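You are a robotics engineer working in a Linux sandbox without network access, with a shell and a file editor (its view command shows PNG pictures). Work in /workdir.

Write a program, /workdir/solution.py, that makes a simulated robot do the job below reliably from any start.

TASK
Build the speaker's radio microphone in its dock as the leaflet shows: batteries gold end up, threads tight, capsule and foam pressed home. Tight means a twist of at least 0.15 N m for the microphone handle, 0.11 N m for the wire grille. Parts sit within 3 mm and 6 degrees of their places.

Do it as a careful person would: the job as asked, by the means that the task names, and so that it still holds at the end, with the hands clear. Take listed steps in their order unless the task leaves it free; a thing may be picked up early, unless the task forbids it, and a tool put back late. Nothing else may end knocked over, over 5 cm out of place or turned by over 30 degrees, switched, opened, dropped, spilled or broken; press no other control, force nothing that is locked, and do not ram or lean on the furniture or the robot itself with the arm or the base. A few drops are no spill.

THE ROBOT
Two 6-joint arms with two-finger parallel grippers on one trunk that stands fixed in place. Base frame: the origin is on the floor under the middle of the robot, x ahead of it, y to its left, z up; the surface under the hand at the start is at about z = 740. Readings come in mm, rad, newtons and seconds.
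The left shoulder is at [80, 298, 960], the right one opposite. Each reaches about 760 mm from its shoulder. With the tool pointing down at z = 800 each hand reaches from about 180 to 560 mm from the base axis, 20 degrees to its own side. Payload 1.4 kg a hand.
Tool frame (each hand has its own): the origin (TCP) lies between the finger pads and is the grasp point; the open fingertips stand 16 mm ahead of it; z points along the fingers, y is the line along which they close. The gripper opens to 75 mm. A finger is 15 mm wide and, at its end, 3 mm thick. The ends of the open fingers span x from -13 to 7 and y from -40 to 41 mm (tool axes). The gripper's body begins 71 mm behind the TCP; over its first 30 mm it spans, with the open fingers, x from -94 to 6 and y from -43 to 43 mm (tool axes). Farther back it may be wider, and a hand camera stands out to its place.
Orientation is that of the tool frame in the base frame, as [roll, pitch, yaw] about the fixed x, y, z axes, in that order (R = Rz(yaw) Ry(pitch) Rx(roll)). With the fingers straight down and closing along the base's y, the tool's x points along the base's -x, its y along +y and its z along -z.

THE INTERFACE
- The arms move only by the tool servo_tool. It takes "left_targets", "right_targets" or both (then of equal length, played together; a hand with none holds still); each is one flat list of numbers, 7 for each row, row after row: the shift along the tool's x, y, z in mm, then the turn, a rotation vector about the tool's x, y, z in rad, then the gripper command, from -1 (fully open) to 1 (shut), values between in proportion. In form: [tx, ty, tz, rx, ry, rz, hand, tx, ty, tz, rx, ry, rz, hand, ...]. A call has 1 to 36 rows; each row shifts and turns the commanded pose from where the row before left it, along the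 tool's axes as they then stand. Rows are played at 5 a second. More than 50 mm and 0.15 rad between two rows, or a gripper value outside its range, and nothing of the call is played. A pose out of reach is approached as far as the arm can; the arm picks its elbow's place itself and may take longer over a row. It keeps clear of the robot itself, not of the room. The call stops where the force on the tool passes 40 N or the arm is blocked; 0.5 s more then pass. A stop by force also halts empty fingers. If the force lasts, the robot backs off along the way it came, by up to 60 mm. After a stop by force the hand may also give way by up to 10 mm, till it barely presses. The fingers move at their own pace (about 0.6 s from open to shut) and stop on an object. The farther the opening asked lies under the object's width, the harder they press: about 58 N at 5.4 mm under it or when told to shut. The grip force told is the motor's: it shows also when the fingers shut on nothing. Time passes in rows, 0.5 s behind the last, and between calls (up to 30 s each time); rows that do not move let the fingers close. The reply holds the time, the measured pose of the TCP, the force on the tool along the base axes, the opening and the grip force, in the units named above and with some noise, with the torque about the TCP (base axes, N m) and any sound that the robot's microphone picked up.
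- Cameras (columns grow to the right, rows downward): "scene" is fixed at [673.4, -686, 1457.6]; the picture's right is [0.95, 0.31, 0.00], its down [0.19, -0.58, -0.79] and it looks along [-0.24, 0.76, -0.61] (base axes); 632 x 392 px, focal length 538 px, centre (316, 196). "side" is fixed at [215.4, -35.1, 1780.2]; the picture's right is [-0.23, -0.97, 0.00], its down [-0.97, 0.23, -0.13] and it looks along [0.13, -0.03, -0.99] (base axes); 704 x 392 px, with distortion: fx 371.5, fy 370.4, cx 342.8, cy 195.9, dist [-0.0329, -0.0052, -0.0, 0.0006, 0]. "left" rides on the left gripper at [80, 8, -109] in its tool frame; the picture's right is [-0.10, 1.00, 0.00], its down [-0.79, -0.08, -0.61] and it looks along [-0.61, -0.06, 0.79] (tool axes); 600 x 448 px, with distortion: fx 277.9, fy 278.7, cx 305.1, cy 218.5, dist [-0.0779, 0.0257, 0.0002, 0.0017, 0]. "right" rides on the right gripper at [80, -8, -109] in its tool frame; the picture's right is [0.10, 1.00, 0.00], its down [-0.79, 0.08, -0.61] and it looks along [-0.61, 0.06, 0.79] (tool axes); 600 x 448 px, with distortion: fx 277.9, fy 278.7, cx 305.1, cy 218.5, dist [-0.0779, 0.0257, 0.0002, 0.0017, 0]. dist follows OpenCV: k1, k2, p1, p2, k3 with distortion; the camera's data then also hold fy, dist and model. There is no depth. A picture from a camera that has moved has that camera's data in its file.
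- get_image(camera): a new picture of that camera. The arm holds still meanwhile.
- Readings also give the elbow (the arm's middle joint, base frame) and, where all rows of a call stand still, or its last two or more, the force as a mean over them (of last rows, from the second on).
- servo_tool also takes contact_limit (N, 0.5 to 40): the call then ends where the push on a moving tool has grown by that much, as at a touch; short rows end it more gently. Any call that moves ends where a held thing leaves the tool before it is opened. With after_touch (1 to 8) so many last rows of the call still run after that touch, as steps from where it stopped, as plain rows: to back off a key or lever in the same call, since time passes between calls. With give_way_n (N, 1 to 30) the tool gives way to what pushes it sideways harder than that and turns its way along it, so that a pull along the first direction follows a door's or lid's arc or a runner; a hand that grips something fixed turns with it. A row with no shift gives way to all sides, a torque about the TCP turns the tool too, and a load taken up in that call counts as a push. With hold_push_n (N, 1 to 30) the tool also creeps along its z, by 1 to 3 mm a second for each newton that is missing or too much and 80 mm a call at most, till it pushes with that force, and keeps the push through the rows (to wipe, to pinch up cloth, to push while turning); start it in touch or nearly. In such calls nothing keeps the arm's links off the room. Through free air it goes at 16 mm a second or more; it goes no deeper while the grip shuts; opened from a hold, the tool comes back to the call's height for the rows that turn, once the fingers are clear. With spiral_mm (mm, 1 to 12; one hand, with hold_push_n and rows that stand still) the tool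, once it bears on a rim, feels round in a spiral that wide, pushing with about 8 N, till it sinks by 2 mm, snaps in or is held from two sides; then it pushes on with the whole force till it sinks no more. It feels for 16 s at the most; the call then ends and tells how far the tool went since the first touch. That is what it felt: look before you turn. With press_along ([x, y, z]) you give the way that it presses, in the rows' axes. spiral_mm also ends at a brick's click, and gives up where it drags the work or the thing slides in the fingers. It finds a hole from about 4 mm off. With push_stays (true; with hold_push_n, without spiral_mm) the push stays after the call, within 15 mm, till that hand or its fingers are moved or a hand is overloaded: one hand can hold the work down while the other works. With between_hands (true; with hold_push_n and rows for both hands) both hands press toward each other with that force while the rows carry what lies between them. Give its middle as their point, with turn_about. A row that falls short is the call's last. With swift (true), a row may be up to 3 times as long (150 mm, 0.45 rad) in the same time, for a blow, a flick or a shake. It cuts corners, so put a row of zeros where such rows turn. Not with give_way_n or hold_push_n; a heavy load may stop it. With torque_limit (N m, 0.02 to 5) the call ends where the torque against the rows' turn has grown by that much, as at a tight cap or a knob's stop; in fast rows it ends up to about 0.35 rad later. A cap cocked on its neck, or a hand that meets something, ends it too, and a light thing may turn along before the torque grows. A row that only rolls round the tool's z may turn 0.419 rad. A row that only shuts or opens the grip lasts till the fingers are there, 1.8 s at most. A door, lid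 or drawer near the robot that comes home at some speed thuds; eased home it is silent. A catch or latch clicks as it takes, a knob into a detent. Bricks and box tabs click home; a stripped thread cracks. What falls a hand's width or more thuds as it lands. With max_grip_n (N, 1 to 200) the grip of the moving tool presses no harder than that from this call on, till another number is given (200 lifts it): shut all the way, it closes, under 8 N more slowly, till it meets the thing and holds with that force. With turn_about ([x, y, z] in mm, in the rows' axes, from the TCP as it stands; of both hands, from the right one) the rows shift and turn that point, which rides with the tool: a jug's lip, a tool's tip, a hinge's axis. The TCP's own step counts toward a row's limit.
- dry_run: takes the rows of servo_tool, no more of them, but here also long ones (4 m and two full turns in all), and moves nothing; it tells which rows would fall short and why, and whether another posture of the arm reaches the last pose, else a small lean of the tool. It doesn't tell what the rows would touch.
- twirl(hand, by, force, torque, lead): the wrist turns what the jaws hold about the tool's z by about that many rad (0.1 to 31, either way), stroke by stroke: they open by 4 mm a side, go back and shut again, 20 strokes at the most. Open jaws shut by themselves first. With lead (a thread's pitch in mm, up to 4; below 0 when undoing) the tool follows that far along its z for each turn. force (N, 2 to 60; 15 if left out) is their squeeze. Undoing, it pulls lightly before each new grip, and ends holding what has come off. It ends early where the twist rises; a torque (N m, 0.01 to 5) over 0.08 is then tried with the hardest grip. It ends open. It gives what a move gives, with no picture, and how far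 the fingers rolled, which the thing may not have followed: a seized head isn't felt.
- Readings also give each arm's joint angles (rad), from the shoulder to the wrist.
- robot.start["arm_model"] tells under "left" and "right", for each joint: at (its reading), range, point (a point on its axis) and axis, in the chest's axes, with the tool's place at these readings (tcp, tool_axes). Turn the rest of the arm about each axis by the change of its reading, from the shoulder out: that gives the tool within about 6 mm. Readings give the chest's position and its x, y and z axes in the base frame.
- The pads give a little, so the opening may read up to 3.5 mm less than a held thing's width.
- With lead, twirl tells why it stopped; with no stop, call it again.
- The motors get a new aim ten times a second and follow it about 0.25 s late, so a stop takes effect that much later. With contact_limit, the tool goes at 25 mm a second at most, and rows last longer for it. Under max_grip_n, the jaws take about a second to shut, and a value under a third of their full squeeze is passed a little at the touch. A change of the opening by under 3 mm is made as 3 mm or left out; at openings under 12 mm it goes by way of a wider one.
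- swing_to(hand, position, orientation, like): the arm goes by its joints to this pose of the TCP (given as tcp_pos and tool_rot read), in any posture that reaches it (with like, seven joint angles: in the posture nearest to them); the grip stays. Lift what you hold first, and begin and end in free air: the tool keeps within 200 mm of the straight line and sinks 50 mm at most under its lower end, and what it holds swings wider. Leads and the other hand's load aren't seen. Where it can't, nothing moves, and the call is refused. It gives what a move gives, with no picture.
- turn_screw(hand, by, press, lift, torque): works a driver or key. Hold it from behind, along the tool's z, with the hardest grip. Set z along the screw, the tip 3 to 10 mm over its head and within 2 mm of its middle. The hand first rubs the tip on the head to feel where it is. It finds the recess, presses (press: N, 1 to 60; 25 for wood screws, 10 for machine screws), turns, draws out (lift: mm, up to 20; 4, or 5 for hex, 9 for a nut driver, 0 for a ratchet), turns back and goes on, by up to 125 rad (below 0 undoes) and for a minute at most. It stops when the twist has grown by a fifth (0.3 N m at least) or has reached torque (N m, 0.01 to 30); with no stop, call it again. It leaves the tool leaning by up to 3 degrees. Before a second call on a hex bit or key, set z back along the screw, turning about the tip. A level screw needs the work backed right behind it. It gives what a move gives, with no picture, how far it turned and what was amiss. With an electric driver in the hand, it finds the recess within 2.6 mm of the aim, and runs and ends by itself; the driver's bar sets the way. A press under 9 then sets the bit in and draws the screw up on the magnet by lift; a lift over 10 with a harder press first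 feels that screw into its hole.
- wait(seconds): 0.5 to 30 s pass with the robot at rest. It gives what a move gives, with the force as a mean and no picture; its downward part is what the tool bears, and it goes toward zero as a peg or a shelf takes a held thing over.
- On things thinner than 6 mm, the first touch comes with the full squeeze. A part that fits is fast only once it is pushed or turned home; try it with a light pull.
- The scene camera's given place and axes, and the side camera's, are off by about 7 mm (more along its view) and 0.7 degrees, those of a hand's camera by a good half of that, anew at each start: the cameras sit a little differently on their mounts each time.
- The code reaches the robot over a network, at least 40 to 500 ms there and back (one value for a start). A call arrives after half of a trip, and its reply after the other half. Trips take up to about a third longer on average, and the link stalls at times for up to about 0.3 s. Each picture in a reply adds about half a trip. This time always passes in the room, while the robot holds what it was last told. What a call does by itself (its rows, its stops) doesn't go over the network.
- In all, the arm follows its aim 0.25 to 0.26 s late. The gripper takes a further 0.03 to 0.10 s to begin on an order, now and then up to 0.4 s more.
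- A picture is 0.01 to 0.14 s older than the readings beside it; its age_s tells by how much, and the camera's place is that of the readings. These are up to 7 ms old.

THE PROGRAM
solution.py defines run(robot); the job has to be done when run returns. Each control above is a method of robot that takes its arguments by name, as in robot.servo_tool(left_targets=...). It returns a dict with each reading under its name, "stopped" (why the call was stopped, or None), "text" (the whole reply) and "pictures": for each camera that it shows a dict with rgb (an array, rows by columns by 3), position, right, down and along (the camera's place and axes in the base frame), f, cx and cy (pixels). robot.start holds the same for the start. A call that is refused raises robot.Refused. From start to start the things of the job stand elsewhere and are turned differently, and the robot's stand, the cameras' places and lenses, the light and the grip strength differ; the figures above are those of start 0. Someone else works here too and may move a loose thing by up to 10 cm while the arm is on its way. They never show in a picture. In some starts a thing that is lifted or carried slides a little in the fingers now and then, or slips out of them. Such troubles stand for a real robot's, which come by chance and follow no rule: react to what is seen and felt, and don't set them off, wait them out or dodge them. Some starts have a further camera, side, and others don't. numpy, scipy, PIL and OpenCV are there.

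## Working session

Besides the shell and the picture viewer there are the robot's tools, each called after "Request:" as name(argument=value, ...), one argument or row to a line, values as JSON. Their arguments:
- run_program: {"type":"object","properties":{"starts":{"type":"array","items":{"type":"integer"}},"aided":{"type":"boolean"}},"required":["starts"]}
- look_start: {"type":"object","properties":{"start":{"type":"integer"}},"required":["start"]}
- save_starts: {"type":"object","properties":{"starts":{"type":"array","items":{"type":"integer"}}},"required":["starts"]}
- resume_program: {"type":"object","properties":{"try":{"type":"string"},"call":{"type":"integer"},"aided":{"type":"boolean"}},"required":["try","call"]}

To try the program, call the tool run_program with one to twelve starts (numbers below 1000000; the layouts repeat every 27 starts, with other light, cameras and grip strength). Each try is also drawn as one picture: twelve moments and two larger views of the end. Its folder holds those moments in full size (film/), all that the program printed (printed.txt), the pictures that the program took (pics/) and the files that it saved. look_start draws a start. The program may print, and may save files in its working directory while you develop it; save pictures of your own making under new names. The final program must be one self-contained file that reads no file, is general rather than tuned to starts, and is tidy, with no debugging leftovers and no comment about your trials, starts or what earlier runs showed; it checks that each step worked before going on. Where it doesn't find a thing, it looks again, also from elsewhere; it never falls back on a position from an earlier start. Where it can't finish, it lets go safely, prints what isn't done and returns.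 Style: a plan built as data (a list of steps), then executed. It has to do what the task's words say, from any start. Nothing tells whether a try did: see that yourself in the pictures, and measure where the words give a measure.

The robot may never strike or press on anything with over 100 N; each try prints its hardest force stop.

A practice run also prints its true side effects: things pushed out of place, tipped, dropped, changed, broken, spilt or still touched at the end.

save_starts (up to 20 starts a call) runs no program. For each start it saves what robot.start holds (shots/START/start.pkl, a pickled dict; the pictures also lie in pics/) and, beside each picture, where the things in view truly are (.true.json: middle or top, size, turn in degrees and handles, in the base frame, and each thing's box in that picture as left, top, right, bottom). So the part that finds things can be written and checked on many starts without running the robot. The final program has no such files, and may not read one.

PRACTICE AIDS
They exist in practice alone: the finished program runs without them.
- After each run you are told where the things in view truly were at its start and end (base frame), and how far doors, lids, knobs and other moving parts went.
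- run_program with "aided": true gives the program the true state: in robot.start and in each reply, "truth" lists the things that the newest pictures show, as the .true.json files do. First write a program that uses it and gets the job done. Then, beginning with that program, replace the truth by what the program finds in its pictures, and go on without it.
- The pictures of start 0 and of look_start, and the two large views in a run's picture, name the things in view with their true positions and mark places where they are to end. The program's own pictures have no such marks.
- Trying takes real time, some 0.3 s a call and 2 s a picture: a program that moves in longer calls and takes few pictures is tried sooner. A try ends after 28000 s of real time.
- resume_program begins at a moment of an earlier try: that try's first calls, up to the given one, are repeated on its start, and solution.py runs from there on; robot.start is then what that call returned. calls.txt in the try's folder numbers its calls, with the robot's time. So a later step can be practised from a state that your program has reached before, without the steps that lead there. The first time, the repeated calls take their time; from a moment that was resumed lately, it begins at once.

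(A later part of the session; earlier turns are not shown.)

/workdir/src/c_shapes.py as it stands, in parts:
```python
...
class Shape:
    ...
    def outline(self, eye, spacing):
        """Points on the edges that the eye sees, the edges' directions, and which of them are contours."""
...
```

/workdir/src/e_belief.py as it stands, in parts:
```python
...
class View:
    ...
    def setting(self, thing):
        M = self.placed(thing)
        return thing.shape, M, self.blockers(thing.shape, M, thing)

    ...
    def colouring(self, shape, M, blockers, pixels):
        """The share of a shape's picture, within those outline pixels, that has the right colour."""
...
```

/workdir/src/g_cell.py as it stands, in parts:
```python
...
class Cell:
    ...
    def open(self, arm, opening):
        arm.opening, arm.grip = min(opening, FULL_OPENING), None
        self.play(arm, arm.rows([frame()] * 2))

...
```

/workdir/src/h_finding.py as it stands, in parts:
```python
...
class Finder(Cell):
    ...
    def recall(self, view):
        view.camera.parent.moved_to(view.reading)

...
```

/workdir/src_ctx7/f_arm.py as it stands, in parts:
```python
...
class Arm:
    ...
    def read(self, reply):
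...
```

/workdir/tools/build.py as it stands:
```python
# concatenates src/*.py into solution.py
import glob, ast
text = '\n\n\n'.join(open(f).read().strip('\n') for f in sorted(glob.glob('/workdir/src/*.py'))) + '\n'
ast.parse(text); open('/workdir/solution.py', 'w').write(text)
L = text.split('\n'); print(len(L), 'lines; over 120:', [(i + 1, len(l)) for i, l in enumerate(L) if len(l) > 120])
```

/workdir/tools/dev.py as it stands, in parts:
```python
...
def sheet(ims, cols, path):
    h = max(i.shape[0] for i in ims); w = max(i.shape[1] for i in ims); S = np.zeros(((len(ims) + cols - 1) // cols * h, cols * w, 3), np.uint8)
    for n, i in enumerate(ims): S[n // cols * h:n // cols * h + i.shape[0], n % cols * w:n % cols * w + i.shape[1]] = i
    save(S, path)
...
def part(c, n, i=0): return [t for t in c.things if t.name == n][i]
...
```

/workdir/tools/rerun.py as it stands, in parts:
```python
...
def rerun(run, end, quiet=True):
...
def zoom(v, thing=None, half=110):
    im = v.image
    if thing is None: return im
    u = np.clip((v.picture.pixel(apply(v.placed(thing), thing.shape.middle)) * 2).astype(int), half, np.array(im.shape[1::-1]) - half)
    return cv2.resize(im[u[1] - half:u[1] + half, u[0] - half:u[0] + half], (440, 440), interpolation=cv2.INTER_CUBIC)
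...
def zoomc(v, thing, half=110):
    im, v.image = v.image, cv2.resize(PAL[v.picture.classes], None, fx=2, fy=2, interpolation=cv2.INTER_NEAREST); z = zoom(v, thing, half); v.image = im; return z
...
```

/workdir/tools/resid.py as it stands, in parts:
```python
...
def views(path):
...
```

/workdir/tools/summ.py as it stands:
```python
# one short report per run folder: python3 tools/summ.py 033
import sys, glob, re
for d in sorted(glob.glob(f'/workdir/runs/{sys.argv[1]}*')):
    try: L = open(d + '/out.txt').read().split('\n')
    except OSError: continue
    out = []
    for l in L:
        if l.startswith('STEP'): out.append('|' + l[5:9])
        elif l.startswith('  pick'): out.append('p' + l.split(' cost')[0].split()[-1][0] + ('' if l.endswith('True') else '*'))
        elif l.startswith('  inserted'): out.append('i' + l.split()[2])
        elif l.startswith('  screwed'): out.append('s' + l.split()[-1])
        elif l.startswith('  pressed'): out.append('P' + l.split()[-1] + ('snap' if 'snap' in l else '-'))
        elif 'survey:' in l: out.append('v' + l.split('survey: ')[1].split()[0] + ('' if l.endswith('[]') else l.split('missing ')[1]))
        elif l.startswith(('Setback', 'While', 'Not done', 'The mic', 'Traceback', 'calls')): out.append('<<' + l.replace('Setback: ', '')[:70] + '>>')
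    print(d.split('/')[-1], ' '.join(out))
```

View /workdir/runs/042_start25/film.png

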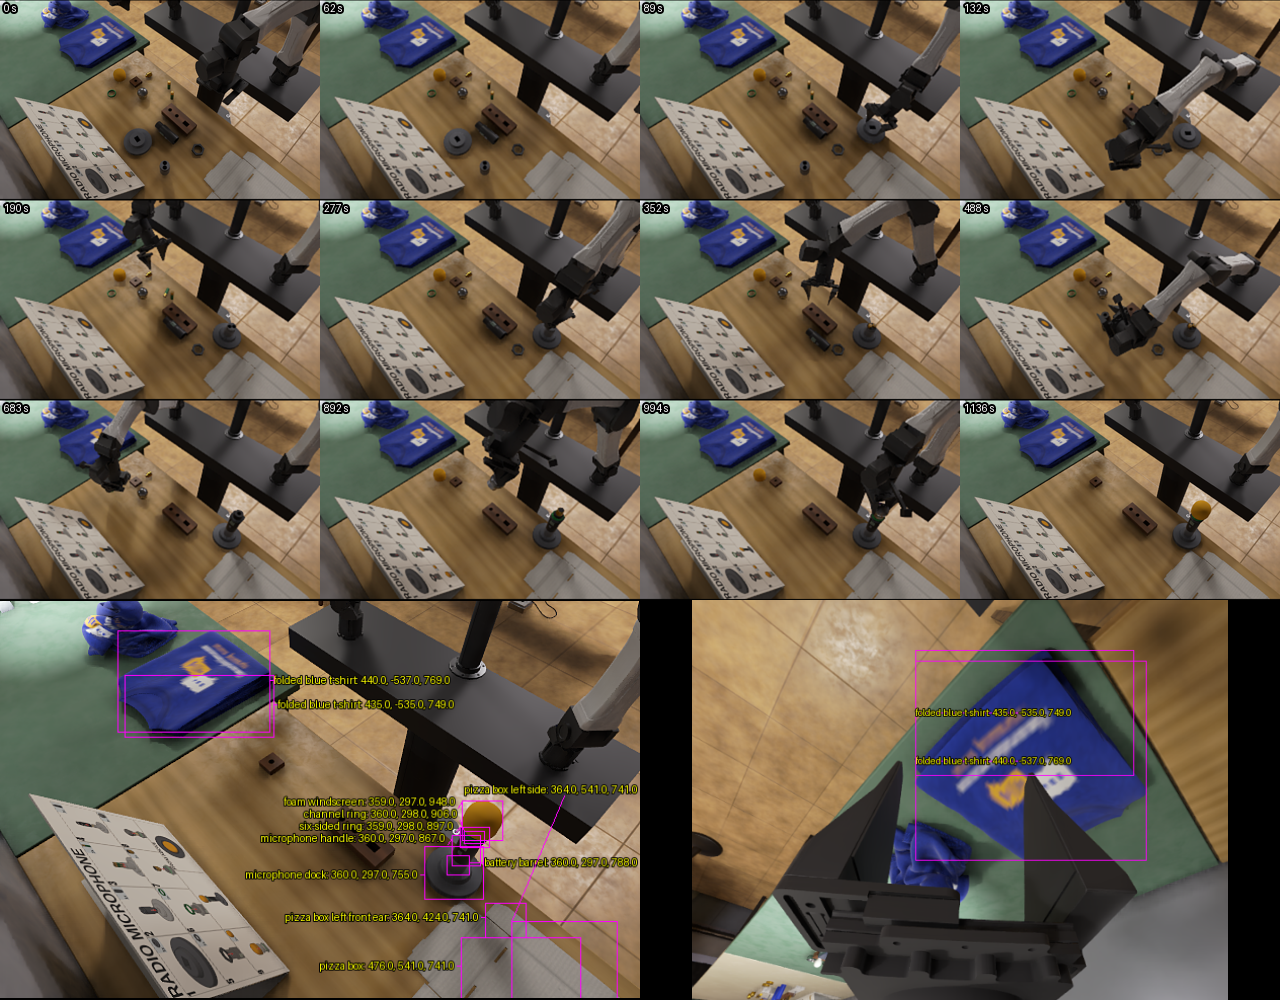

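```bash
cd /workdir && ls runs/042_start25 runs/042_start25/film; head -c 1500 runs/042_start25/calls.txt; grep -n "blocked\|left the" runs/042_start25/calls.txt | cut -c1-250; df -h /workdir | tail -1; du -sh runs
```

```text
runs/042_start25:
calls.txt
film
film.png
pics
printed.txt
solution.py

runs/042_start25/film:
00_0s.png
01_62s.png
02_89s.png
03_132s.png
04_190s.png
05_277s.png
06_352s.png
07_488s.png
08_683s.png
09_892s.png
10_994s.png
11_1136s.png
1 2.0 s servo_tool
2 3.4 s servo_tool
3 3.4 s get_image
4 5.0 s servo_tool
5 5.1 s get_image
6 7.3 s servo_tool
7 7.4 s get_image
8 9.1 s servo_tool
9 9.2 s get_image
10 11.3 s servo_tool
11 11.5 s get_image
12 14.2 s servo_tool
13 14.3 s get_image
14 16.7 s servo_tool
15 18.7 s servo_tool
16 18.8 s get_image
17 20.3 s servo_tool
18 20.4 s get_image
19 22.7 s servo_tool
20 22.7 s get_image
21 24.4 s servo_tool
22 24.5 s get_image
23 26.6 s servo_tool
24 26.6 s get_image
25 29.3 s servo_tool
26 29.4 s get_image
27 62.0 s servo_tool
28 67.5 s servo_tool
29 67.6 s get_image
30 69.3 s servo_tool
31 70.7 s servo_tool
32 72.0 s servo_tool
33 72.1 s get_image
34 73.6 s servo_tool
35 75.1 s servo_tool
36 77.0 s servo_tool
37 78.9 s servo_tool
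38 81.7 s servo_tool
39 82.6 s swing_to
40 88.6 s servo_tool
41 88.7 s get_image
42 90.6 s servo_tool
43 91.4 s servo_tool
44 92.6 s servo_tool
45 93.3 s servo_tool
46 94.3 s servo_tool
47 95.7 s servo_tool
48 95.8 s get_image
49 99.5 s servo_tool
50 99.5 s get_image
51 104.2 s servo_tool
52 104.2 s get_image
53 106.7 s servo_tool
54 106.7 s get_image
55 109.2 s servo_tool
56 109.3 s get_image
57 111.9 s servo_tool
58 112.0 s get_image
59 115.4 s servo_tool
60 115.4 s get_image
61 118.4 s get_image
62 123.7 s servo_tool
63 123.8 s get_image
64 125.4 s servo_tool
65 126.5 s servo_tool
66 126.6 s get_image
67 127.7 s servo_tool
68 128.7 s servo_tool
69 129.9 s servo_tool
70 131.9 s servo_tool
71 131.9 s get_image
72 138.3 s servo_tool
73 138.3 s g/dev/vda        252G  9.1G   73G  12% /
6.8G	runs
```

```bash
cd /workdir && cp solution.py solution_v1.py && echo "exec(open('/workdir/tools/aided.py').read())" > solution.py
```

```text
(no output)
```

Request:
run_program(
  starts=[25,27,31,32,35,36],
  aided=true,
)

```text
start 25: the program ran to its end; ended at 850 s after 483 calls; force stops 0; side effects: none; picture: runs/043_start25/film.png
truly, at the start (base frame, mm): microphone dock middle [637.0, 71.0, 755.0], turned 81.0 degrees; battery barrel middle [641.0, 229.0, 778.0], turned -134.0 degrees; slim battery middle [356.0, -40.0, 765.0], turned 48.0 degrees; slim battery middle [387.0, 12.0, 765.0], turned 86.0 degrees; six-sided ring middle [487.0, 257.0, 744.0], turned -8.0 degrees; channel ring middle [572.0, -198.0, 744.0], turned 130.0 degrees; microphone handle middle [531.0, 124.0, 760.0], turned 91.0 degrees; microphone capsule middle [376.0, -161.0, 751.0], turned -6.0 degrees; wire grille middle [476.0, -88.0, 766.0], turned -44.0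 degrees; foam windscreen middle [482.0, -254.0, 763.0], turned 112.0 degrees; cell holder middle [448.0, 113.0, 753.0], turned -90.0 degrees; folded blue t-shirt middle [440.0, -537.0, 769.0], turned -89.0 degrees; folded blue t-shirt middle [435.0, -535.0, 749.0], turned -91.0 degrees; pizza box inner wall middle [476.0, 368.0, 741.0], turned to 0.0 degrees (shut 90.0, open 0.0); pizza box left front ear middle [364.0, 424.0, 741.0], turned to -0.0 degrees (shut 90.0, open 0.0); pizza box wall top middle [476.0, 396.0, 741.0], turned to -0.0 degrees (shut 90.0, open 0.0)
truly, at the end (base frame, mm): microphone dock middle [371.0, 269.0, 755.0], turned 118.0 degrees; battery barrel middle [371.0, 269.0, 788.0], turned -63.0 degrees; slim battery middle [367.0, 277.0, 813.0], turned 105.0 degrees; slim battery middle [374.0, 262.0, 813.0], turned 157.0 degrees; six-sided ring middle [370.0, 269.0, 897.0], turned -41.0 degrees; channel ring middle [371.0, 270.0, 906.0], turned -175.0 degrees; microphone handle middle [371.0, 269.0, 867.0], turned -132.0 degrees; microphone capsule middle [371.0, 269.0, 927.0], turned 74.0 degrees; wire grille middle [371.0, 269.0, 937.0], turned -162.0 degrees; foam windscreen middle [371.0, 269.0, 948.0], turned 7.0 degrees; pizza box left side middle [364.0, 541.0, 741.0], turned to 0.0 degrees (shut 90.0, open 0.0); pizza box left front ear middle [364.0, 424.0, 741.0], turned to -0.0 degrees (shut 90.0, open 0.0); folded blue t-shirt middle [440.0, -537.0, 769.0], turned -89.0 degrees; folded blue t-shirt middle [435.0, -535.0, 749.0], turned -91.0 degrees; pizza box left back ear middle [365.0, 658.0, 741.0], turned to 0.0 degrees (shut 90.0, open 0.0); pizza box middle [476.0, 541.0, 741.0], turned 0.0 degrees
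truly, parts that move: pizza box inner wall turns from 90 (shut) to 0 (open) degrees: 0 at the start, 0 to 0 on the way, 0 at the end; pizza box left front ear turns from 90 (shut) to 0 (open) degrees: -0 at the start, -0 to -0 on the way, -0 at the end; pizza box wall top turns from 90 (shut) to 0 (open) degrees: -0 at the start, -0 to -0 on the way, -0 at the end; pizza box front wall turns from 90 (shut) to 0 (open) degrees: -0 at the start, -0 to -0 on the way, -0 at the end; pizza box left side turns from 90 (shut) to 0 (open) degrees: 0 at the start, 0 to 0 on the way, 0 at the end; pizza box right front ear turns from 90 (shut) to 0 (open) degrees: -0 at the start, -0 to -0 on the way, -0 at the end; pizza box left back ear turns from 90 (shut) to 0 (open) degrees: 0 at the start, 0 to 0 on the way, 0 at the end
Setback: the left arm was stopped: stopped in row 3 (left hand): the held thing left the tool; the commanded pose is now the measured one.
Setback: the left arm was stopped: stopped in row 4 (left hand): the held thing left the tool; the commanded pose is now the measured one.
The microphone is built.

start 27: the program ran to its end; ended at 1101 s after 566 calls; force stops 0; side effects: none; picture: runs/043_start27/film.png
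truly, at the start (base frame, mm): microphone dock middle [540.0, 181.0, 755.0], turned -76.0 degrees; battery barrel middle [540.0, 29.0, 778.0], turned 96.0 degrees; slim battery middle [343.0, -102.0, 765.0], turned -70.0 degrees; slim battery middle [450.0, 1.0, 765.0], turned -135.0 degrees; six-sided ring middle [479.0, 61.0, 744.0], turned -8.0 degrees; channel ring middle [532.0, -68.0, 744.0], turned -72.0 degrees; microphone handle middle [303.0, 207.0, 760.0], turned -19.0 degrees; microphone capsule middle [517.0, -128.0, 751.0], turned -98.0 degrees; wire grille middle [310.0, 60.0, 766.0], turned -78.0 degrees; foam windscreen middle [322.0, -190.0, 763.0], turned -180.0 degrees; capsule holder middle [398.0, -72.0, 748.0], turned -90.0 degrees; cell holder middle [398.0, 213.0, 753.0], turned -90.0 degrees; pizza box inner wall middle [426.0, 468.0, 741.0], turned to 0.0 degrees (shut 90.0, open 0.0); pizza box wall top middle [426.0, 496.0, 741.0], turned to -0.0 degrees (shut 90.0, open 0.0); pizza box left front ear middle [315.0, 524.0, 741.0], turned to -0.0 degrees (shut 90.0, open 0.0); pizza box front wall middle [426.0, 524.0, 741.0], turned to -0.0 degrees (shut 90.0, open 0.0)
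truly, at the end (base frame, mm): microphone dock middle [389.0, 378.0, 755.0], turned -45.0 degrees; battery barrel middle [389.0, 378.0, 788.0], turned 133.0 degrees; slim battery middle [384.0, 384.0, 813.0], turned 82.0 degrees; slim battery middle [394.0, 371.0, 813.0], turned 13.0 degrees; six-sided ring middle [389.0, 377.0, 897.0], turned -14.0 degrees; channel ring middle [389.0, 378.0, 906.0], turned -45.0 degrees; microphone handle middle [389.0, 378.0, 867.0], turned -28.0 degrees; microphone capsule middle [389.0, 378.0, 927.0], turned -134.0 degrees; wire grille middle [389.0, 378.0, 937.0], turned 11.0 degrees; foam windscreen middle [389.0, 378.0, 948.0], turned 105.0 degrees; pizza box left front ear middle [315.0, 524.0, 741.0], turned to -0.0 degrees (shut 90.0, open 0.0); folded blue t-shirt middle [389.0, -437.0, 769.0], turned -89.0 degrees; folded blue t-shirt middle [385.0, -435.0, 749.0], turned -91.0 degrees; pizza box left side middle [315.0, 641.0, 741.0], turned to 0.0 degrees (shut 90.0, open 0.0); pizza box wall top middle [426.0, 496.0, 741.0], turned to -0.0 degrees (shut 90.0, open 0.0); pizza box inner wall middle [426.0, 468.0, 741.0], turned to 0.0 degrees (shut 90.0, open 0.0)
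truly, parts that move: pizza box inner wall turns from 90 (shut) to 0 (open) degrees: 0 at the start, 0 to 0 on the way, 0 at the end; pizza box wall top turns from 90 (shut) to 0 (open) degrees: -0 at the start, -0 to -0 on the way, -0 at the end; pizza box left front ear turns from 90 (shut) to 0 (open) degrees: -0 at the start, -0 to -0 on the way, -0 at the end; pizza box front wall turns from 90 (shut) to 0 (open) degrees: -0 at the start, -0 to -0 on the way, -0 at the end; pizza box left side turns from 90 (shut) to 0 (open) degrees: 0 at the start, 0 to 0 on the way, 0 at the end; pizza box right front ear turns from 90 (shut) to 0 (open) degrees: -0 at the start, -0 to -0 on the way, -0 at the end
Setback: the dock is not where it should be.
Setback: something is in the way of the left hand.
Setback: the part does not go in.
Setback: the right arm was stopped: stopped in row 5 (right hand): the held thing left the tool; the commanded pose is now the measured one.
Setback: the capsule is not where it should be.
The microphone is built.

start 31: the program ran to its end; ended at 829 s after 455 calls; force stops 0; side effects: none; picture: runs/043_start31/film.png
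truly, at the start (base frame, mm): microphone dock middle [445.0, 105.0, 755.0], turned 48.0 degrees; battery barrel middle [373.0, 247.0, 778.0], turned 11.0 degrees; slim battery middle [241.0, 347.0, 765.0], turned 112.0 degrees; slim battery middle [311.0, 23.0, 765.0], turned 101.0 degrees; six-sided ring middle [283.0, 88.0, 744.0], turned -131.0 degrees; channel ring middle [214.0, 172.0, 744.0], turned 46.0 degrees; microphone handle middle [485.0, 281.0, 760.0], turned -6.0 degrees; microphone capsule middle [388.0, -64.0, 751.0], turned 21.0 degrees; wire grille middle [551.0, -174.0, 766.0], turned -55.0 degrees; foam windscreen middle [215.0, -20.0, 763.0], turned 146.0 degrees; capsule holder middle [298.0, -72.0, 748.0], turned -90.0 degrees; cell holder middle [298.0, 213.0, 753.0], turned -90.0 degrees; pizza box inner wall middle [326.0, 468.0, 741.0], turned to 0.0 degrees (shut 90.0, open 0.0); pizza box wall top middle [326.0, 496.0, 741.0], turned to -0.0 degrees (shut 90.0, open 0.0); pizza box front wall middle [326.0, 524.0, 741.0], turned to -0.0 degrees (shut 90.0, open 0.0); pizza box left front ear middle [215.0, 524.0, 741.0], turned to -0.0 degrees (shut 90.0, open 0.0)
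truly, at the end (base frame, mm): microphone dock middle [349.0, 355.0, 755.0], turned 87.0 degrees; battery barrel middle [349.0, 355.0, 788.0], turned 85.0 degrees; slim battery middle [350.0, 363.0, 813.0], turned -135.0 degrees; slim battery middle [348.0, 347.0, 813.0], turned -176.0 degrees; six-sided ring middle [349.0, 355.0, 897.0], turned -16.0 degrees; channel ring middle [350.0, 355.0, 906.0], turned 120.0 degrees; microphone handle middle [349.0, 355.0, 867.0], turned -96.0 degrees; microphone capsule middle [384.0, -55.0, 752.0], turned 111.0 degrees; wire grille middle [551.0, -174.0, 766.0], turned -55.0 degrees; foam windscreen middle [215.0, -20.0, 763.0], turned 146.0 degrees; folded blue t-shirt middle [289.0, -437.0, 769.0], turned -89.0 degrees; folded blue t-shirt middle [285.0, -435.0, 749.0], turned -91.0 degrees; pizza box left front ear middle [215.0, 524.0, 742.0], turned to 0.0 degrees (shut 90.0, open 0.0); pizza box wall top middle [326.0, 496.0, 742.0], turned to -0.0 degrees (shut 90.0, open 0.0); pizza box inner wall middle [326.0, 468.0, 742.0], turned to -0.0 degrees (shut 90.0, open 0.0); pizza box front wall middle [326.0, 524.0, 742.0], turned to 0.0 degrees (shut 90.0, open 0.0)
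truly, parts that move: pizza box inner wall turns from 90 (shut) to 0 (open) degrees: 0 at the start, 0 to 0 on the way, -0 at the end; pizza box wall top turns from 90 (shut) to 0 (open) degrees: -0 at the start, -0 to -0 on the way, -0 at the end; pizza box front wall turns from 90 (shut) to 0 (open) degrees: -0 at the start, -0 to -0 on the way, 0 at the end; pizza box left front ear turns from 90 (shut) to 0 (open) degrees: -0 at the start, -0 to -0 on the way, 0 at the end; pizza box right front ear turns from 90 (shut) to 0 (open) degrees: -0 at the start, -0 to -0 on the way, 0 at the end; pizza box left side turns from 90 (shut) to 0 (open) degrees: 0 at the start, 0 to 0 on the way, -0 at the end; pizza box right side turns from 90 (shut) to 0 (open) degrees: 0 at the start, 0 to 0 on the way, 0 at the end; pizza box left back ear turns from 90 (shut) to 0 (open) degrees: -0 at the start, -0 to -0 on the way, -0 at the end
Setback: the battery is not where it should be.
Setback: the dock is not where it should be.
Setback: the capsule is not where it should be.
Setback: the capsule is not where it should be.
Setback: the capsule is not where it should be.
Setback: the capsule is not where it should be.
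Setback: the capsule is not where it should be.
Setback: the capsule is not where it should be.
Setback: the capsule is not where it should be.
Not done: capsule, grille, foam.

start 32: the program ran to its end; ended at 1152 s after 614 calls; force stops 0; side effects: none; picture: runs/043_start32/film.png
truly, at the start (base frame, mm): microphone dock middle [400.0, -102.0, 755.0], turned 90.0 degrees; battery barrel middle [321.0, 184.0, 778.0], turned 43.0 degrees; slim battery middle [603.0, 69.0, 765.0], turned 13.0 degrees; slim battery middle [479.0, 49.0, 765.0], turned 160.0 degrees; six-sided ring middle [545.0, 180.0, 744.0], turned 138.0 degrees; channel ring middle [601.0, -130.0, 744.0], turned 60.0 degrees; microphone handle middle [573.0, -63.0, 760.0], turned 55.0 degrees; microphone capsule middle [549.0, 58.0, 751.0], turned -102.0 degrees; wire grille middle [547.0, -209.0, 766.0], turned -123.0 degrees; foam windscreen middle [559.0, -335.0, 763.0], turned 13.0 degrees; cell holder middle [398.0, 63.0, 753.0], turned -90.0 degrees; capsule holder middle [398.0, -222.0, 748.0], turned -90.0 degrees; pizza box inner wall middle [426.0, 318.0, 741.0], turned to 0.0 degrees (shut 90.0, open 0.0); pizza box wall top middle [426.0, 346.0, 741.0], turned to -0.0 degrees (shut 90.0, open 0.0); pizza box left front ear middle [315.0, 374.0, 741.0], turned to -0.0 degrees (shut 90.0, open 0.0); pizza box front wall middle [426.0, 374.0, 741.0], turned to -0.0 degrees (shut 90.0, open 0.0)
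truly, at the end (base frame, mm): microphone dock middle [330.0, -94.0, 755.0], turned 104.0 degrees; battery barrel middle [330.0, -94.0, 788.0], turned 103.0 degrees; slim battery middle [328.0, -86.0, 813.0], turned -23.0 degrees; slim battery middle [331.0, -102.0, 813.0], turned 159.0 degrees; six-sided ring middle [330.0, -94.0, 897.0], turned 82.0 degrees; channel ring middle [330.0, -94.0, 906.0], turned -142.0 degrees; microphone handle middle [330.0, -94.0, 867.0], turned -162.0 degrees; microphone capsule middle [330.0, -94.0, 927.0], turned -141.0 degrees; wire grille middle [330.0, -94.0, 937.0], turned 151.0 degrees; foam windscreen middle [330.0, -94.0, 948.0], turned -157.0 degrees; pizza box left side middle [315.0, 491.0, 741.0], turned to 0.0 degrees (shut 90.0, open 0.0); folded blue t-shirt middle [389.0, -587.0, 769.0], turned -89.0 degrees; pizza box left back ear middle [315.0, 607.0, 741.0], turned to 0.0 degrees (shut 90.0, open 0.0); pizza box left front ear middle [315.0, 374.0, 741.0], turned to -0.0 degrees (shut 90.0, open 0.0); folded blue t-shirt middle [385.0, -585.0, 749.0], turned -91.0 degrees; pizza box middle [426.0, 491.0, 741.0], turned 0.0 degrees
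truly, parts that move: pizza box inner wall turns from 90 (shut) to 0 (open) degrees: 0 at the start, 0 to 0 on the way, 0 at the end; pizza box wall top turns from 90 (shut) to 0 (open) degrees: -0 at the start, -0 to -0 on the way, -0 at the end; pizza box left front ear turns from 90 (shut) to 0 (open) degrees: -0 at the start, -0 to -0 on the way, -0 at the end; pizza box front wall turns from 90 (shut) to 0 (open) degrees: -0 at the start, -0 to -0 on the way, -0 at the end; pizza box left side turns from 90 (shut) to 0 (open) degrees: 0 at the start, 0 to 0 on the way, 0 at the end; pizza box right front ear turns from 90 (shut) to 0 (open) degrees: -0 at the start, -0 to -0 on the way, -0 at the end; pizza box left back ear turns from 90 (shut) to 0 (open) degrees: 0 at the start, 0 to 0 on the way, 0 at the end; pizza box right side turns from 90 (shut) to 0 (open) degrees: 0 at the start, 0 to 0 on the way, 0 at the end
Setback: the part does not go in.
The microphone is built.

start 35: the program ran to its end; ended at 761 s after 411 calls; force stops 0; side effects: none; picture: runs/043_start35/film.png
truly, at the start (base frame, mm): microphone dock middle [412.0, 84.0, 755.0], turned 96.0 degrees; battery barrel middle [510.0, 72.0, 778.0], turned -91.0 degrees; slim battery middle [332.0, -41.0, 765.0], turned 50.0 degrees; slim battery middle [498.0, 226.0, 765.0], turned -16.0 degrees; six-sided ring middle [571.0, 331.0, 744.0], turned 148.0 degrees; channel ring middle [627.0, -7.0, 744.0], turned 49.0 degrees; microphone handle middle [413.0, 411.0, 760.0], turned 168.0 degrees; microphone capsule middle [604.0, -75.0, 751.0], turned -109.0 degrees; wire grille middle [391.0, -129.0, 766.0], turned 130.0 degrees; foam windscreen middle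 [594.0, 79.0, 763.0], turned 3.0 degrees; folded blue t-shirt middle [389.0, -387.0, 769.0], turned -89.0 degrees; folded blue t-shirt middle [385.0, -385.0, 749.0], turned -91.0 degrees; cell holder middle [398.0, 263.0, 753.0], turned -90.0 degrees; pizza box inner wall middle [426.0, 518.0, 741.0], turned to 0.0 degrees (shut 90.0, open 0.0); capsule holder middle [398.0, -22.0, 748.0], turned -90.0 degrees; pizza box left front ear middle [315.0, 574.0, 741.0], turned to -0.0 degrees (shut 90.0, open 0.0)
truly, at the end (base frame, mm): microphone dock middle [348.0, 92.0, 755.0], turned 59.0 degrees; battery barrel middle [347.0, 92.0, 788.0], turned -121.0 degrees; slim battery middle [352.0, 98.0, 813.0], turned 26.0 degrees; slim battery middle [343.0, 85.0, 813.0], turned 20.0 degrees; six-sided ring middle [348.0, 92.0, 897.0], turned 110.0 degrees; channel ring middle [347.0, 92.0, 906.0], turned 87.0 degrees; microphone handle middle [348.0, 92.0, 867.0], turned 145.0 degrees; wire grille middle [348.0, 92.0, 937.0], turned 3.0 degrees; foam windscreen middle [348.0, 92.0, 948.0], turned -49.0 degrees; pizza box left front ear middle [315.0, 574.0, 741.0], turned to -0.0 degrees (shut 90.0, open 0.0); folded blue t-shirt middle [389.0, -387.0, 769.0], turned -89.0 degrees; folded blue t-shirt middle [385.0, -385.0, 749.0], turned -91.0 degrees; pizza box inner wall middle [426.0, 518.0, 741.0], turned to 0.0 degrees (shut 90.0, open 0.0); pizza box wall top middle [426.0, 546.0, 741.0], turned to -0.0 degrees (shut 90.0, open 0.0); pizza box front wall middle [426.0, 574.0, 741.0], turned to -0.0 degrees (shut 90.0, open 0.0); pizza box left side middle [315.0, 691.0, 741.0], turned to 0.0 degrees (shut 90.0, open 0.0)
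truly, parts that move: pizza box inner wall turns from 90 (shut) to 0 (open) degrees: 0 at the start, 0 to 0 on the way, 0 at the end; pizza box left front ear turns from 90 (shut) to 0 (open) degrees: -0 at the start, -0 to -0 on the way, -0 at the end; pizza box wall top turns from 90 (shut) to 0 (open) degrees: -0 at the start, -0 to -0 on the way, -0 at the end; pizza box front wall turns from 90 (shut) to 0 (open) degrees: -0 at the start, -0 to -0 on the way, -0 at the end; pizza box left side turns from 90 (shut) to 0 (open) degrees: 0 at the start, 0 to 0 on the way, 0 at the end; pizza box right front ear turns from 90 (shut) to 0 (open) degrees: -0 at the start, -0 to -0 on the way, -0 at the end
The microphone is built.

start 36: the program ran to its end; ended at 851 s after 390 calls; force stops 0; side effects: none; picture: runs/043_start36/film.png
truly, at the start (base frame, mm): microphone dock middle [478.0, -66.0, 755.0], turned -176.0 degrees; battery barrel middle [331.0, 242.0, 778.0], turned 42.0 degrees; slim battery middle [437.0, -189.0, 765.0], turned -153.0 degrees; slim battery middle [568.0, -75.0, 765.0], turned -150.0 degrees; six-sided ring middle [528.0, 63.0, 744.0], turned 75.0 degrees; channel ring middle [307.0, -12.0, 744.0], turned -76.0 degrees; microphone handle middle [476.0, 194.0, 760.0], turned -67.0 degrees; microphone capsule middle [590.0, -159.0, 751.0], turned 86.0 degrees; wire grille middle [303.0, -272.0, 766.0], turned -32.0 degrees; foam windscreen middle [475.0, -286.0, 763.0], turned 20.0 degrees; capsule holder middle [348.0, -172.0, 748.0], turned -90.0 degrees; cell holder middle [348.0, 113.0, 753.0], turned -90.0 degrees; folded blue t-shirt middle [339.0, -537.0, 769.0], turned -89.0 degrees; folded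 blue t-shirt middle [335.0, -535.0, 749.0], turned -91.0 degrees; pizza box inner wall middle [376.0, 368.0, 741.0], turned to 0.0 degrees (shut 90.0, open 0.0); pizza box wall top middle [376.0, 396.0, 741.0], turned to -0.0 degrees (shut 90.0, open 0.0)
truly, at the end (base frame, mm): microphone dock middle [368.0, -76.0, 755.0], turned -76.0 degrees; battery barrel middle [368.0, -76.0, 788.0], turned 103.0 degrees; slim battery middle [370.0, -83.0, 813.0], turned 166.0 degrees; six-sided ring middle [368.0, -76.0, 897.0], turned 37.0 degrees; channel ring middle [368.0, -76.0, 906.0], turned -53.0 degrees; microphone handle middle [368.0, -76.0, 867.0], turned 178.0 degrees; microphone capsule middle [368.0, -76.0, 927.0], turned 141.0 degrees; wire grille middle [368.0, -76.0, 937.0], turned -148.0 degrees; foam windscreen middle [368.0, -76.0, 948.0], turned 164.0 degrees; folded blue t-shirt middle [339.0, -537.0, 769.0], turned -89.0 degrees; pizza box left side middle [265.0, 541.0, 741.0], turned to 0.0 degrees (shut 90.0, open 0.0); folded blue t-shirt middle [335.0, -535.0, 749.0], turned -91.0 degrees; pizza box left front ear middle [265.0, 424.0, 741.0], turned to -0.0 degrees (shut 90.0, open 0.0); pizza box middle [376.0, 541.0, 741.0], turned 0.0 degrees; pizza box left back ear middle [265.0, 657.0, 741.0], turned to 0.0 degrees (shut 90.0, open 0.0); pizza box front wall middle [376.0, 424.0, 741.0], turned to -0.0 degrees (shut 90.0, open 0.0)
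truly, parts that move: pizza box inner wall turns from 90 (shut) to 0 (open) degrees: 0 at the start, 0 to 0 on the way, 0 at the end; pizza box wall top turns from 90 (shut) to 0 (open) degrees: -0 at the start, -0 to -0 on the way, -0 at the end; pizza box left front ear turns from 90 (shut) to 0 (open) degrees: -0 at the start, -0 to -0 on the way, -0 at the end; pizza box front wall turns from 90 (shut) to 0 (open) degrees: -0 at the start, -0 to -0 on the way, -0 at the end; pizza box right front ear turns from 90 (shut) to 0 (open) degrees: -0 at the start, -0 to -0 on the way, -0 at the end; pizza box left side turns from 90 (shut) to 0 (open) degrees: 0 at the start, 0 to 0 on the way, 0 at the end; pizza box left back ear turns from 90 (shut) to 0 (open) degrees: 0 at the start, 0 to 0 on the way, 0 at the end
The microphone is built.
```

```bash
cd /workdir && python3 tools/summ.py 043 && grep -v checkpoint runs/043_start31/out.txt | cut -c1-170 | tail -48
```

```text
043_start25 v12 |dock pl <<the left arm was stopped: stopped in row 3 (left hand): the held thing>> v3 |dock pl |barr pl i14 |batt pl i7 |batt pl <<the left arm was stopped: stopped in row 4 (left hand): the held thing>> v3 |batt pl i11 |hand pl i6 s12.7 |six- pl i5 iT15 |chan pr* pl i10 |caps pl i4 P29snap |gril pl i6 s12.9 |foam pr* pl i13 P16snap <<The microphone is built.>> <<calls 484 cpu 90>>
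043_start27 v12 |dock pl <<the dock is not where it should be.>> v3 |dock pl |barr pl <<something is in the way of the left hand.>> v3 |barr pl i38 <<the part does not go in.>> v18 |barr pl i7 |batt pl i8 |batt pl i5 |hand pr <<the right arm was stopped: stopped in row 5 (right hand): the held thi>> v3 |hand pl i8 s13.0 |six- pl i7 |chan pl i6 |caps pr i6 P26snap <<the capsule is not where it should be.>> v3 |caps P14- |gril pl i7 s12.6 |foam pl i17 P15snap <<The microphone is built.>> <<calls 567 cpu 138>>
043_start31 v12['cell holder'] |dock pl |barr pl i5 |batt pl i9 |batt pl* <<the battery is not where it should be.>> v27 |batt pl i10 |hand pl <<the dock is not where it should be.>> v6 |hand pl i8 s12.7 |six- pl i4 |chan pl i6 |caps pl <<the capsule is not where it should be.>> v3 |caps pl <<the capsule is not where it should be.>> v3 |caps pl <<the capsule is not where it should be.>> v3 |caps pl <<the capsule is not where it should be.>> v3 |caps pl <<the capsule is not where it should be.>> v3 |caps pl <<the capsule is not where it should be.>> v3 |caps pl <<the capsule is not where it should be.>> <<Not done: capsule, grille, foam.>> <<calls 456 cpu 106>>
043_start32 v12 |dock pr |barr pl i9 |batt pl i8 |batt pl i21 |hand pl i14 s12.8 |six- pl i9 iT35 <<the part does not go in.>> v38['six-sided ring'] |six- iT29 |chan pr i8 |caps pl i13 P23snap |gril pr i9 s12.7 |foam pr i13 P16snap <<The microphone is built.>> <<calls 615 cpu 197>>
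043_start35 v12 |dock pl |barr pl i11 |batt pl i5 |batt pl i6 |hand pl i21 s12.9 |six- pl i5 |chan pr* pl i9 |caps pr* pl i7 P27snap |gril pl i6 s12.6 |foam pl i13 P15snap <<The microphone is built.>> <<calls 412 cpu 85>>
043_start36 v12 |dock pr |barr pl i12 |batt pr i10 |batt pr i8 |hand pl i10 s12.8 |six- pl i11 |chan pr i9 |caps pr i7 P16snap |gril pr i10 s12.7 |foam pr i19 P16snap <<The microphone is built.>> <<calls 391 cpu 76>>
  pick capsule left cost 4.0 opening 42 direct True
  [337] l w41.2 capsule:0.45/98/1.0 est [369.  -60.2 751.4] t89.8 y-159 | [388.0, -64.0, 751.0] t90 y21.0 z[740.0, 763.0]
  [344] l w41.2 capsule:0.28/107/1.0 est [369.1 -60.1 751.4] t89.8 y-159 | [388.0, -64.0, 751.0] t90 y21.0 z[740.0, 763.0]
Setback: the capsule is not where it should be.
  [345] review at [array([369.1, -60.1, 751.4])]
  [352] survey: 3 views, missing []
STEP capsule
  pick capsule left cost 4.0 opening 42 direct True
  [355] l w41.2 capsule:0.42/104/1.0 est [368.5 -60.2 751.4] t89.7 y-159 | [388.0, -64.0, 751.0] t90 y21.0 z[740.0, 763.0]
  [363] l w41.2 capsule:0.28/109/1.0 est [368.2 -60.2 751.4] t89.7 y-159 | [388.0, -64.0, 751.0] t90 y21.0 z[740.0, 763.0]
Setback: the capsule is not where it should be.
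  [364] review at [array([368.2, -60.2, 751.4])]
  [371] survey: 3 views, missing []
STEP capsule
  pick capsule left cost 4.0 opening 42 direct True
  [374] l w41.2 capsule:0.46/99/1.0 est [368.  -60.3 751.4] t89.7 y-159 | [388.0, -64.0, 751.0] t90 y21.0 z[740.0, 763.0]
  [380] l w41.2 capsule:0.31/108/1.0 est [368.  -60.3 751.4] t89.7 y-159 | [388.0, -64.0, 751.0] t90 y21.0 z[740.0, 763.0]
Setback: the capsule is not where it should be.
  [381] review at [array([368. , -60.3, 751.4])]
  [388] survey: 3 views, missing []
STEP capsule
  pick capsule left cost 4.0 opening 42 direct True
  [391] l w41.2 capsule:0.52/100/1.0 est [367.8 -60.4 751.4] t89.7 y-159 | [388.0, -64.0, 751.0] t90 y21.0 z[740.0, 763.0]
  [398] l w41.2 capsule:0.26/107/1.0 est [367.9 -60.4 751.4] t89.7 y-159 | [388.0, -64.0, 751.0] t90 y21.0 z[740.0, 763.0]
Setback: the capsule is not where it should be.
  [399] review at [array([367.9, -60.4, 751.4])]
  [406] survey: 3 views, missing []
STEP capsule
  pick capsule left cost 4.0 opening 42 direct True
  [409] l w41.2 capsule:0.36/107/1.0 est [367.7 -60.4 751.4] t89.7 y-159 | [388.0, -64.0, 751.0] t90 y21.0 z[740.0, 763.0]
  [417] l w41.2 capsule:0.28/109/1.0 est [367.6 -60.4 751.4] t89.7 y-159 | [388.0, -64.0, 751.0] t90 y21.0 z[740.0, 763.0]
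Setback: the capsule is not where it should be.
  [418] review at [array([367.6, -60.4, 751.4])]
  [425] survey: 3 views, missing []
STEP capsule
  pick capsule left cost 4.0 opening 42 direct True
  [428] l w41.2 capsule:0.49/98/1.0 est [367.6 -60.4 751.4] t89.7 y-159 | [388.0, -64.0, 751.0] t90 y21.0 z[740.0, 763.0]
  [436] l w41.2 capsule:0.27/109/1.0 est [367.5 -60.4 751.4] t89.7 y-159 | [388.0, -64.0, 751.0] t90 y21.0 z[740.0, 763.0]
Setback: the capsule is not where it should be.
  [437] review at [array([367.5, -60.4, 751.4])]
  [444] survey: 3 views, missing []
STEP capsule
  pick capsule left cost 4.0 opening 42 direct True
  [447] l w41.2 capsule:0.48/101/1.0 est [367.5 -60.4 751.4] t89.7 y-159 | [388.0, -64.0, 751.0] t90 y21.0 z[740.0, 763.0]
  [454] l w41.2 capsule:0.28/108/1.0 est [367.6 -60.4 751.4] t89.7 y-159 | [388.0, -64.0, 751.0] t90 y21.0 z[740.0, 763.0]
Setback: the capsule is not where it should be.
Not done: capsule, grille, foam.
calls 456 cpu 106
```

```bash
cd /workdir && cat tools/peek.py tools/rerun.py; grep -v checkpoint runs/043_start35/out.txt | grep -i "caps\|pressed" | tail -5 | cut -c1-170
```

```text
# crops round a true thing in a run's pictures: peek.py RUN name first last [size]
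exec(open('/workdir/tools/dev.py').read())
def crops(run,name,a,b,half=45,out=260,most=8):
    log=pickle.load(open(f'/workdir/runs/{run}/log.pkl','rb')); ims=[]
    for i,(n,k,r) in enumerate(log):
        if n=='get_image' and a<=i<=b:
            d=r['pictures'][k['camera']]; p=Picture(d,[])
            for t in r['truth']:
                if LONG.get(t['name'])==name:
                    C=frame(d['position'],np.transpose([d['right'],d['down'],d['along']])); Q=apply(inv(C),np.array(t['centre'],float)); u=p.pixel(Q)
                    if p.inside(u,20) and len(ims)<most:
                        h=int(half*p.focal[0]/Q[2])+22; im=cv2.getRectSubPix((255*(p.rgb/255.)**.7).astype(np.uint8),(2*h,2*h),tuple(map(float,u)))
                        im=cv2.resize(im,(out,out),interpolation=cv2.INTER_CUBIC); cv2.putText(im,'%d t%d y%d'%(i,t['tilt'],t['yaw']),(3,14),0,.5,(255,255,0),1); ims.append(im)
    return ims
if __name__=='__main__':
    ims=[]
    for a in sys.argv[1:]:
        run,name,i,j,*m=a.split(','); ims+=crops(run,name,int(i),int(j),30,300,int(m[0]) if m else 5)
    sheet(ims,5,'/workdir/view/a.png')
# replays a logged aided run through the current code from a checkpoint, up to a call; gives the views
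exec(open('/workdir/tools/aided.py').read())
class Stop(Exception): pass
class Again:
    class Refused(Exception): pass
    def __init__(s, log, i, end, base=0): s.full, s.i, s.end, s.T, s.start = log, i, end, {}, log[i][2]; s.log = log[:i + 1]; s.base = base
    note = Spy.note
    def __getattr__(s, name):
        if name.startswith('_'): raise AttributeError
        def f(**k):
            if s.i >= s.end: raise Stop
            s.i += 1
            if s.full[s.i][0] != name: print('DIVERGED at', s.i, name, s.full[s.i][0]); raise Stop
            s.log.append(s.full[s.i]); s.note(s.full[s.i][2]); return s.full[s.i][2]
        return f
def rerun(run, end, quiet=True):
    log = pickle.load(open(f'/workdir/runs/{run}/log.pkl', 'rb'))
    cps = sorted(int(f.split('cp_')[1][:-4]) for f in glob.glob(f'/workdir/runs/{run}/cp_*.pkl'))
    base = cps[0] if len(log) <= cps[-1] else 0
    cp = max(c for c in cps if c < end); R = Again(log, cp - base, end - base, base)
    c = restore(f'/workdir/runs/{run}/cp_{cp}.pkl', R); R.base = base; c.views = []
    c.reply = next(r for _, _, r in log[cp - base::-1] if 'left_force' in r)
    look = c.look
    def spy(arm):
        v = look(arm); v.call = c.n(); v.image = draw(v); c.views.append(v); return v
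    c.look = spy
    globals()['checkpoint'] = lambda *a: 0
    out = sys.stdout
    if quiet: sys.stdout = open('/tmp/rerun.txt', 'w')
    try: c.work(PLAN)
    except Stop: pass
    finally: sys.stdout = out
    return c
def zoom(v, thing=None, half=110):
    im = v.image
    if thing is None: return im
    u = np.clip((v.picture.pixel(apply(v.placed(thing), thing.shape.middle)) * 2).astype(int), half, np.array(im.shape[1::-1]) - half)
    return cv2.resize(im[u[1] - half:u[1] + half, u[0] - half:u[0] + half], (440, 440), interpolation=cv2.INTER_CUBIC)
PAL = np.array([(0, 0, 0), (120, 100, 70), (200, 200, 220), (255, 255, 0), (0, 200, 0), (150, 50, 0)], np.uint8)
def zoomc(v, thing, half=110):
    im, v.image = v.image, cv2.resize(PAL[v.picture.classes], None, fx=2, fy=2, interpolation=cv2.INTER_NEAREST); z = zoom(v, thing, half); v.image = im; return z
_checkpoint = checkpoint
def resume(robot, run, call):
    """the cell as it was after that call, now on the live robot"""
    c = rerun(run, call); sys.stdout = Tee(); spy = Spy(robot); spy.base = call; spy.T.update(c.robot.T); c.robot = spy
    del c.look, c.views; globals()['checkpoint'] = _checkpoint
    return c, spy
def guarded(f):
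    def run(robot):
        try: f(robot)
        except Exception: print('Traceback ' + traceback.format_exc()[-1200:])
    return run
def go_on(run, call, fix=None):
    """run(robot) that continues the job from a checkpoint"""
    def f(robot):
        sys.stdout = Tee(); spy = Spy(robot); c = restore(f'/workdir/runs/{run}/cp_{call}.pkl', spy)
        if fix: fix(c)
        try: c.work(PLAN)
        finally: spy.save(); print('calls', len(spy.log))
    return guarded(f)
  [291] l w21.6 capsule:0.59/85/0.8 dock:0.84/110/0.3 est [347.6  97.8 939.7] t0.2 y42 | [347.0, 91.0, 940.0] t2 y-171.0 z[923.0, 957.0]
  [298] l w3.1 capsule:0.51/62/0.7 est [348.4  99.8 927.1] t0.6 y39 | [348.0, 92.0, 928.0] t0 y-172.0 z[912.0, 945.0]
  [312] l w3.1 capsule:0.44/57/0.7 est [347.9  99.3 926.7] t0.5 y39 | [348.0, 92.0, 927.0] t0 y-172.0 z[911.0, 944.0]
  pressed capsule heard snap max force 27
  pressed foam heard snap max force 15
```

```bash
cd /workdir && rm -f view/a.png && cat > /tmp/v1.py <<'EOF'
exec(open('/workdir/tools/rerun.py').read())
import __main__
PAL = np.array([(0, 0, 0), (120, 100, 70), (200, 200, 220), (255, 255, 0), (0, 200, 0), (150, 50, 0),(0,0,0)], np.uint8)
c = rerun('043_start31', 352); t = part(c, 'capsule'); ims=[]
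for v in c.views[:4]:
    c.recall(v); ims += [zoom(v, t, 70)]
for v in c.views[:4]:
    c.recall(v); ims += [zoomc(v, t, 70)]
    shape,M,b=v.setting(t); o=v.outline(shape,M,b); print(v.call, v.seen[t].score, v.colouring(shape,M,b,o.pixels), v.camera.parent.woods[-1])
sheet(ims, 4, 'view/a.png')
EOF
python3 /tmp/v1.py
```

```text
337 0.19208923179632373 0.7823076923076924 [0.2 0.4]
341 0.24531032694710625 0.7604166666666666 [0.2 0.4]
343 0.28085259609752233 0.783937823834197 [0.2 0.4]
348 0.9173683010041713 0.8753012048192772 [0.2 0.5]
```

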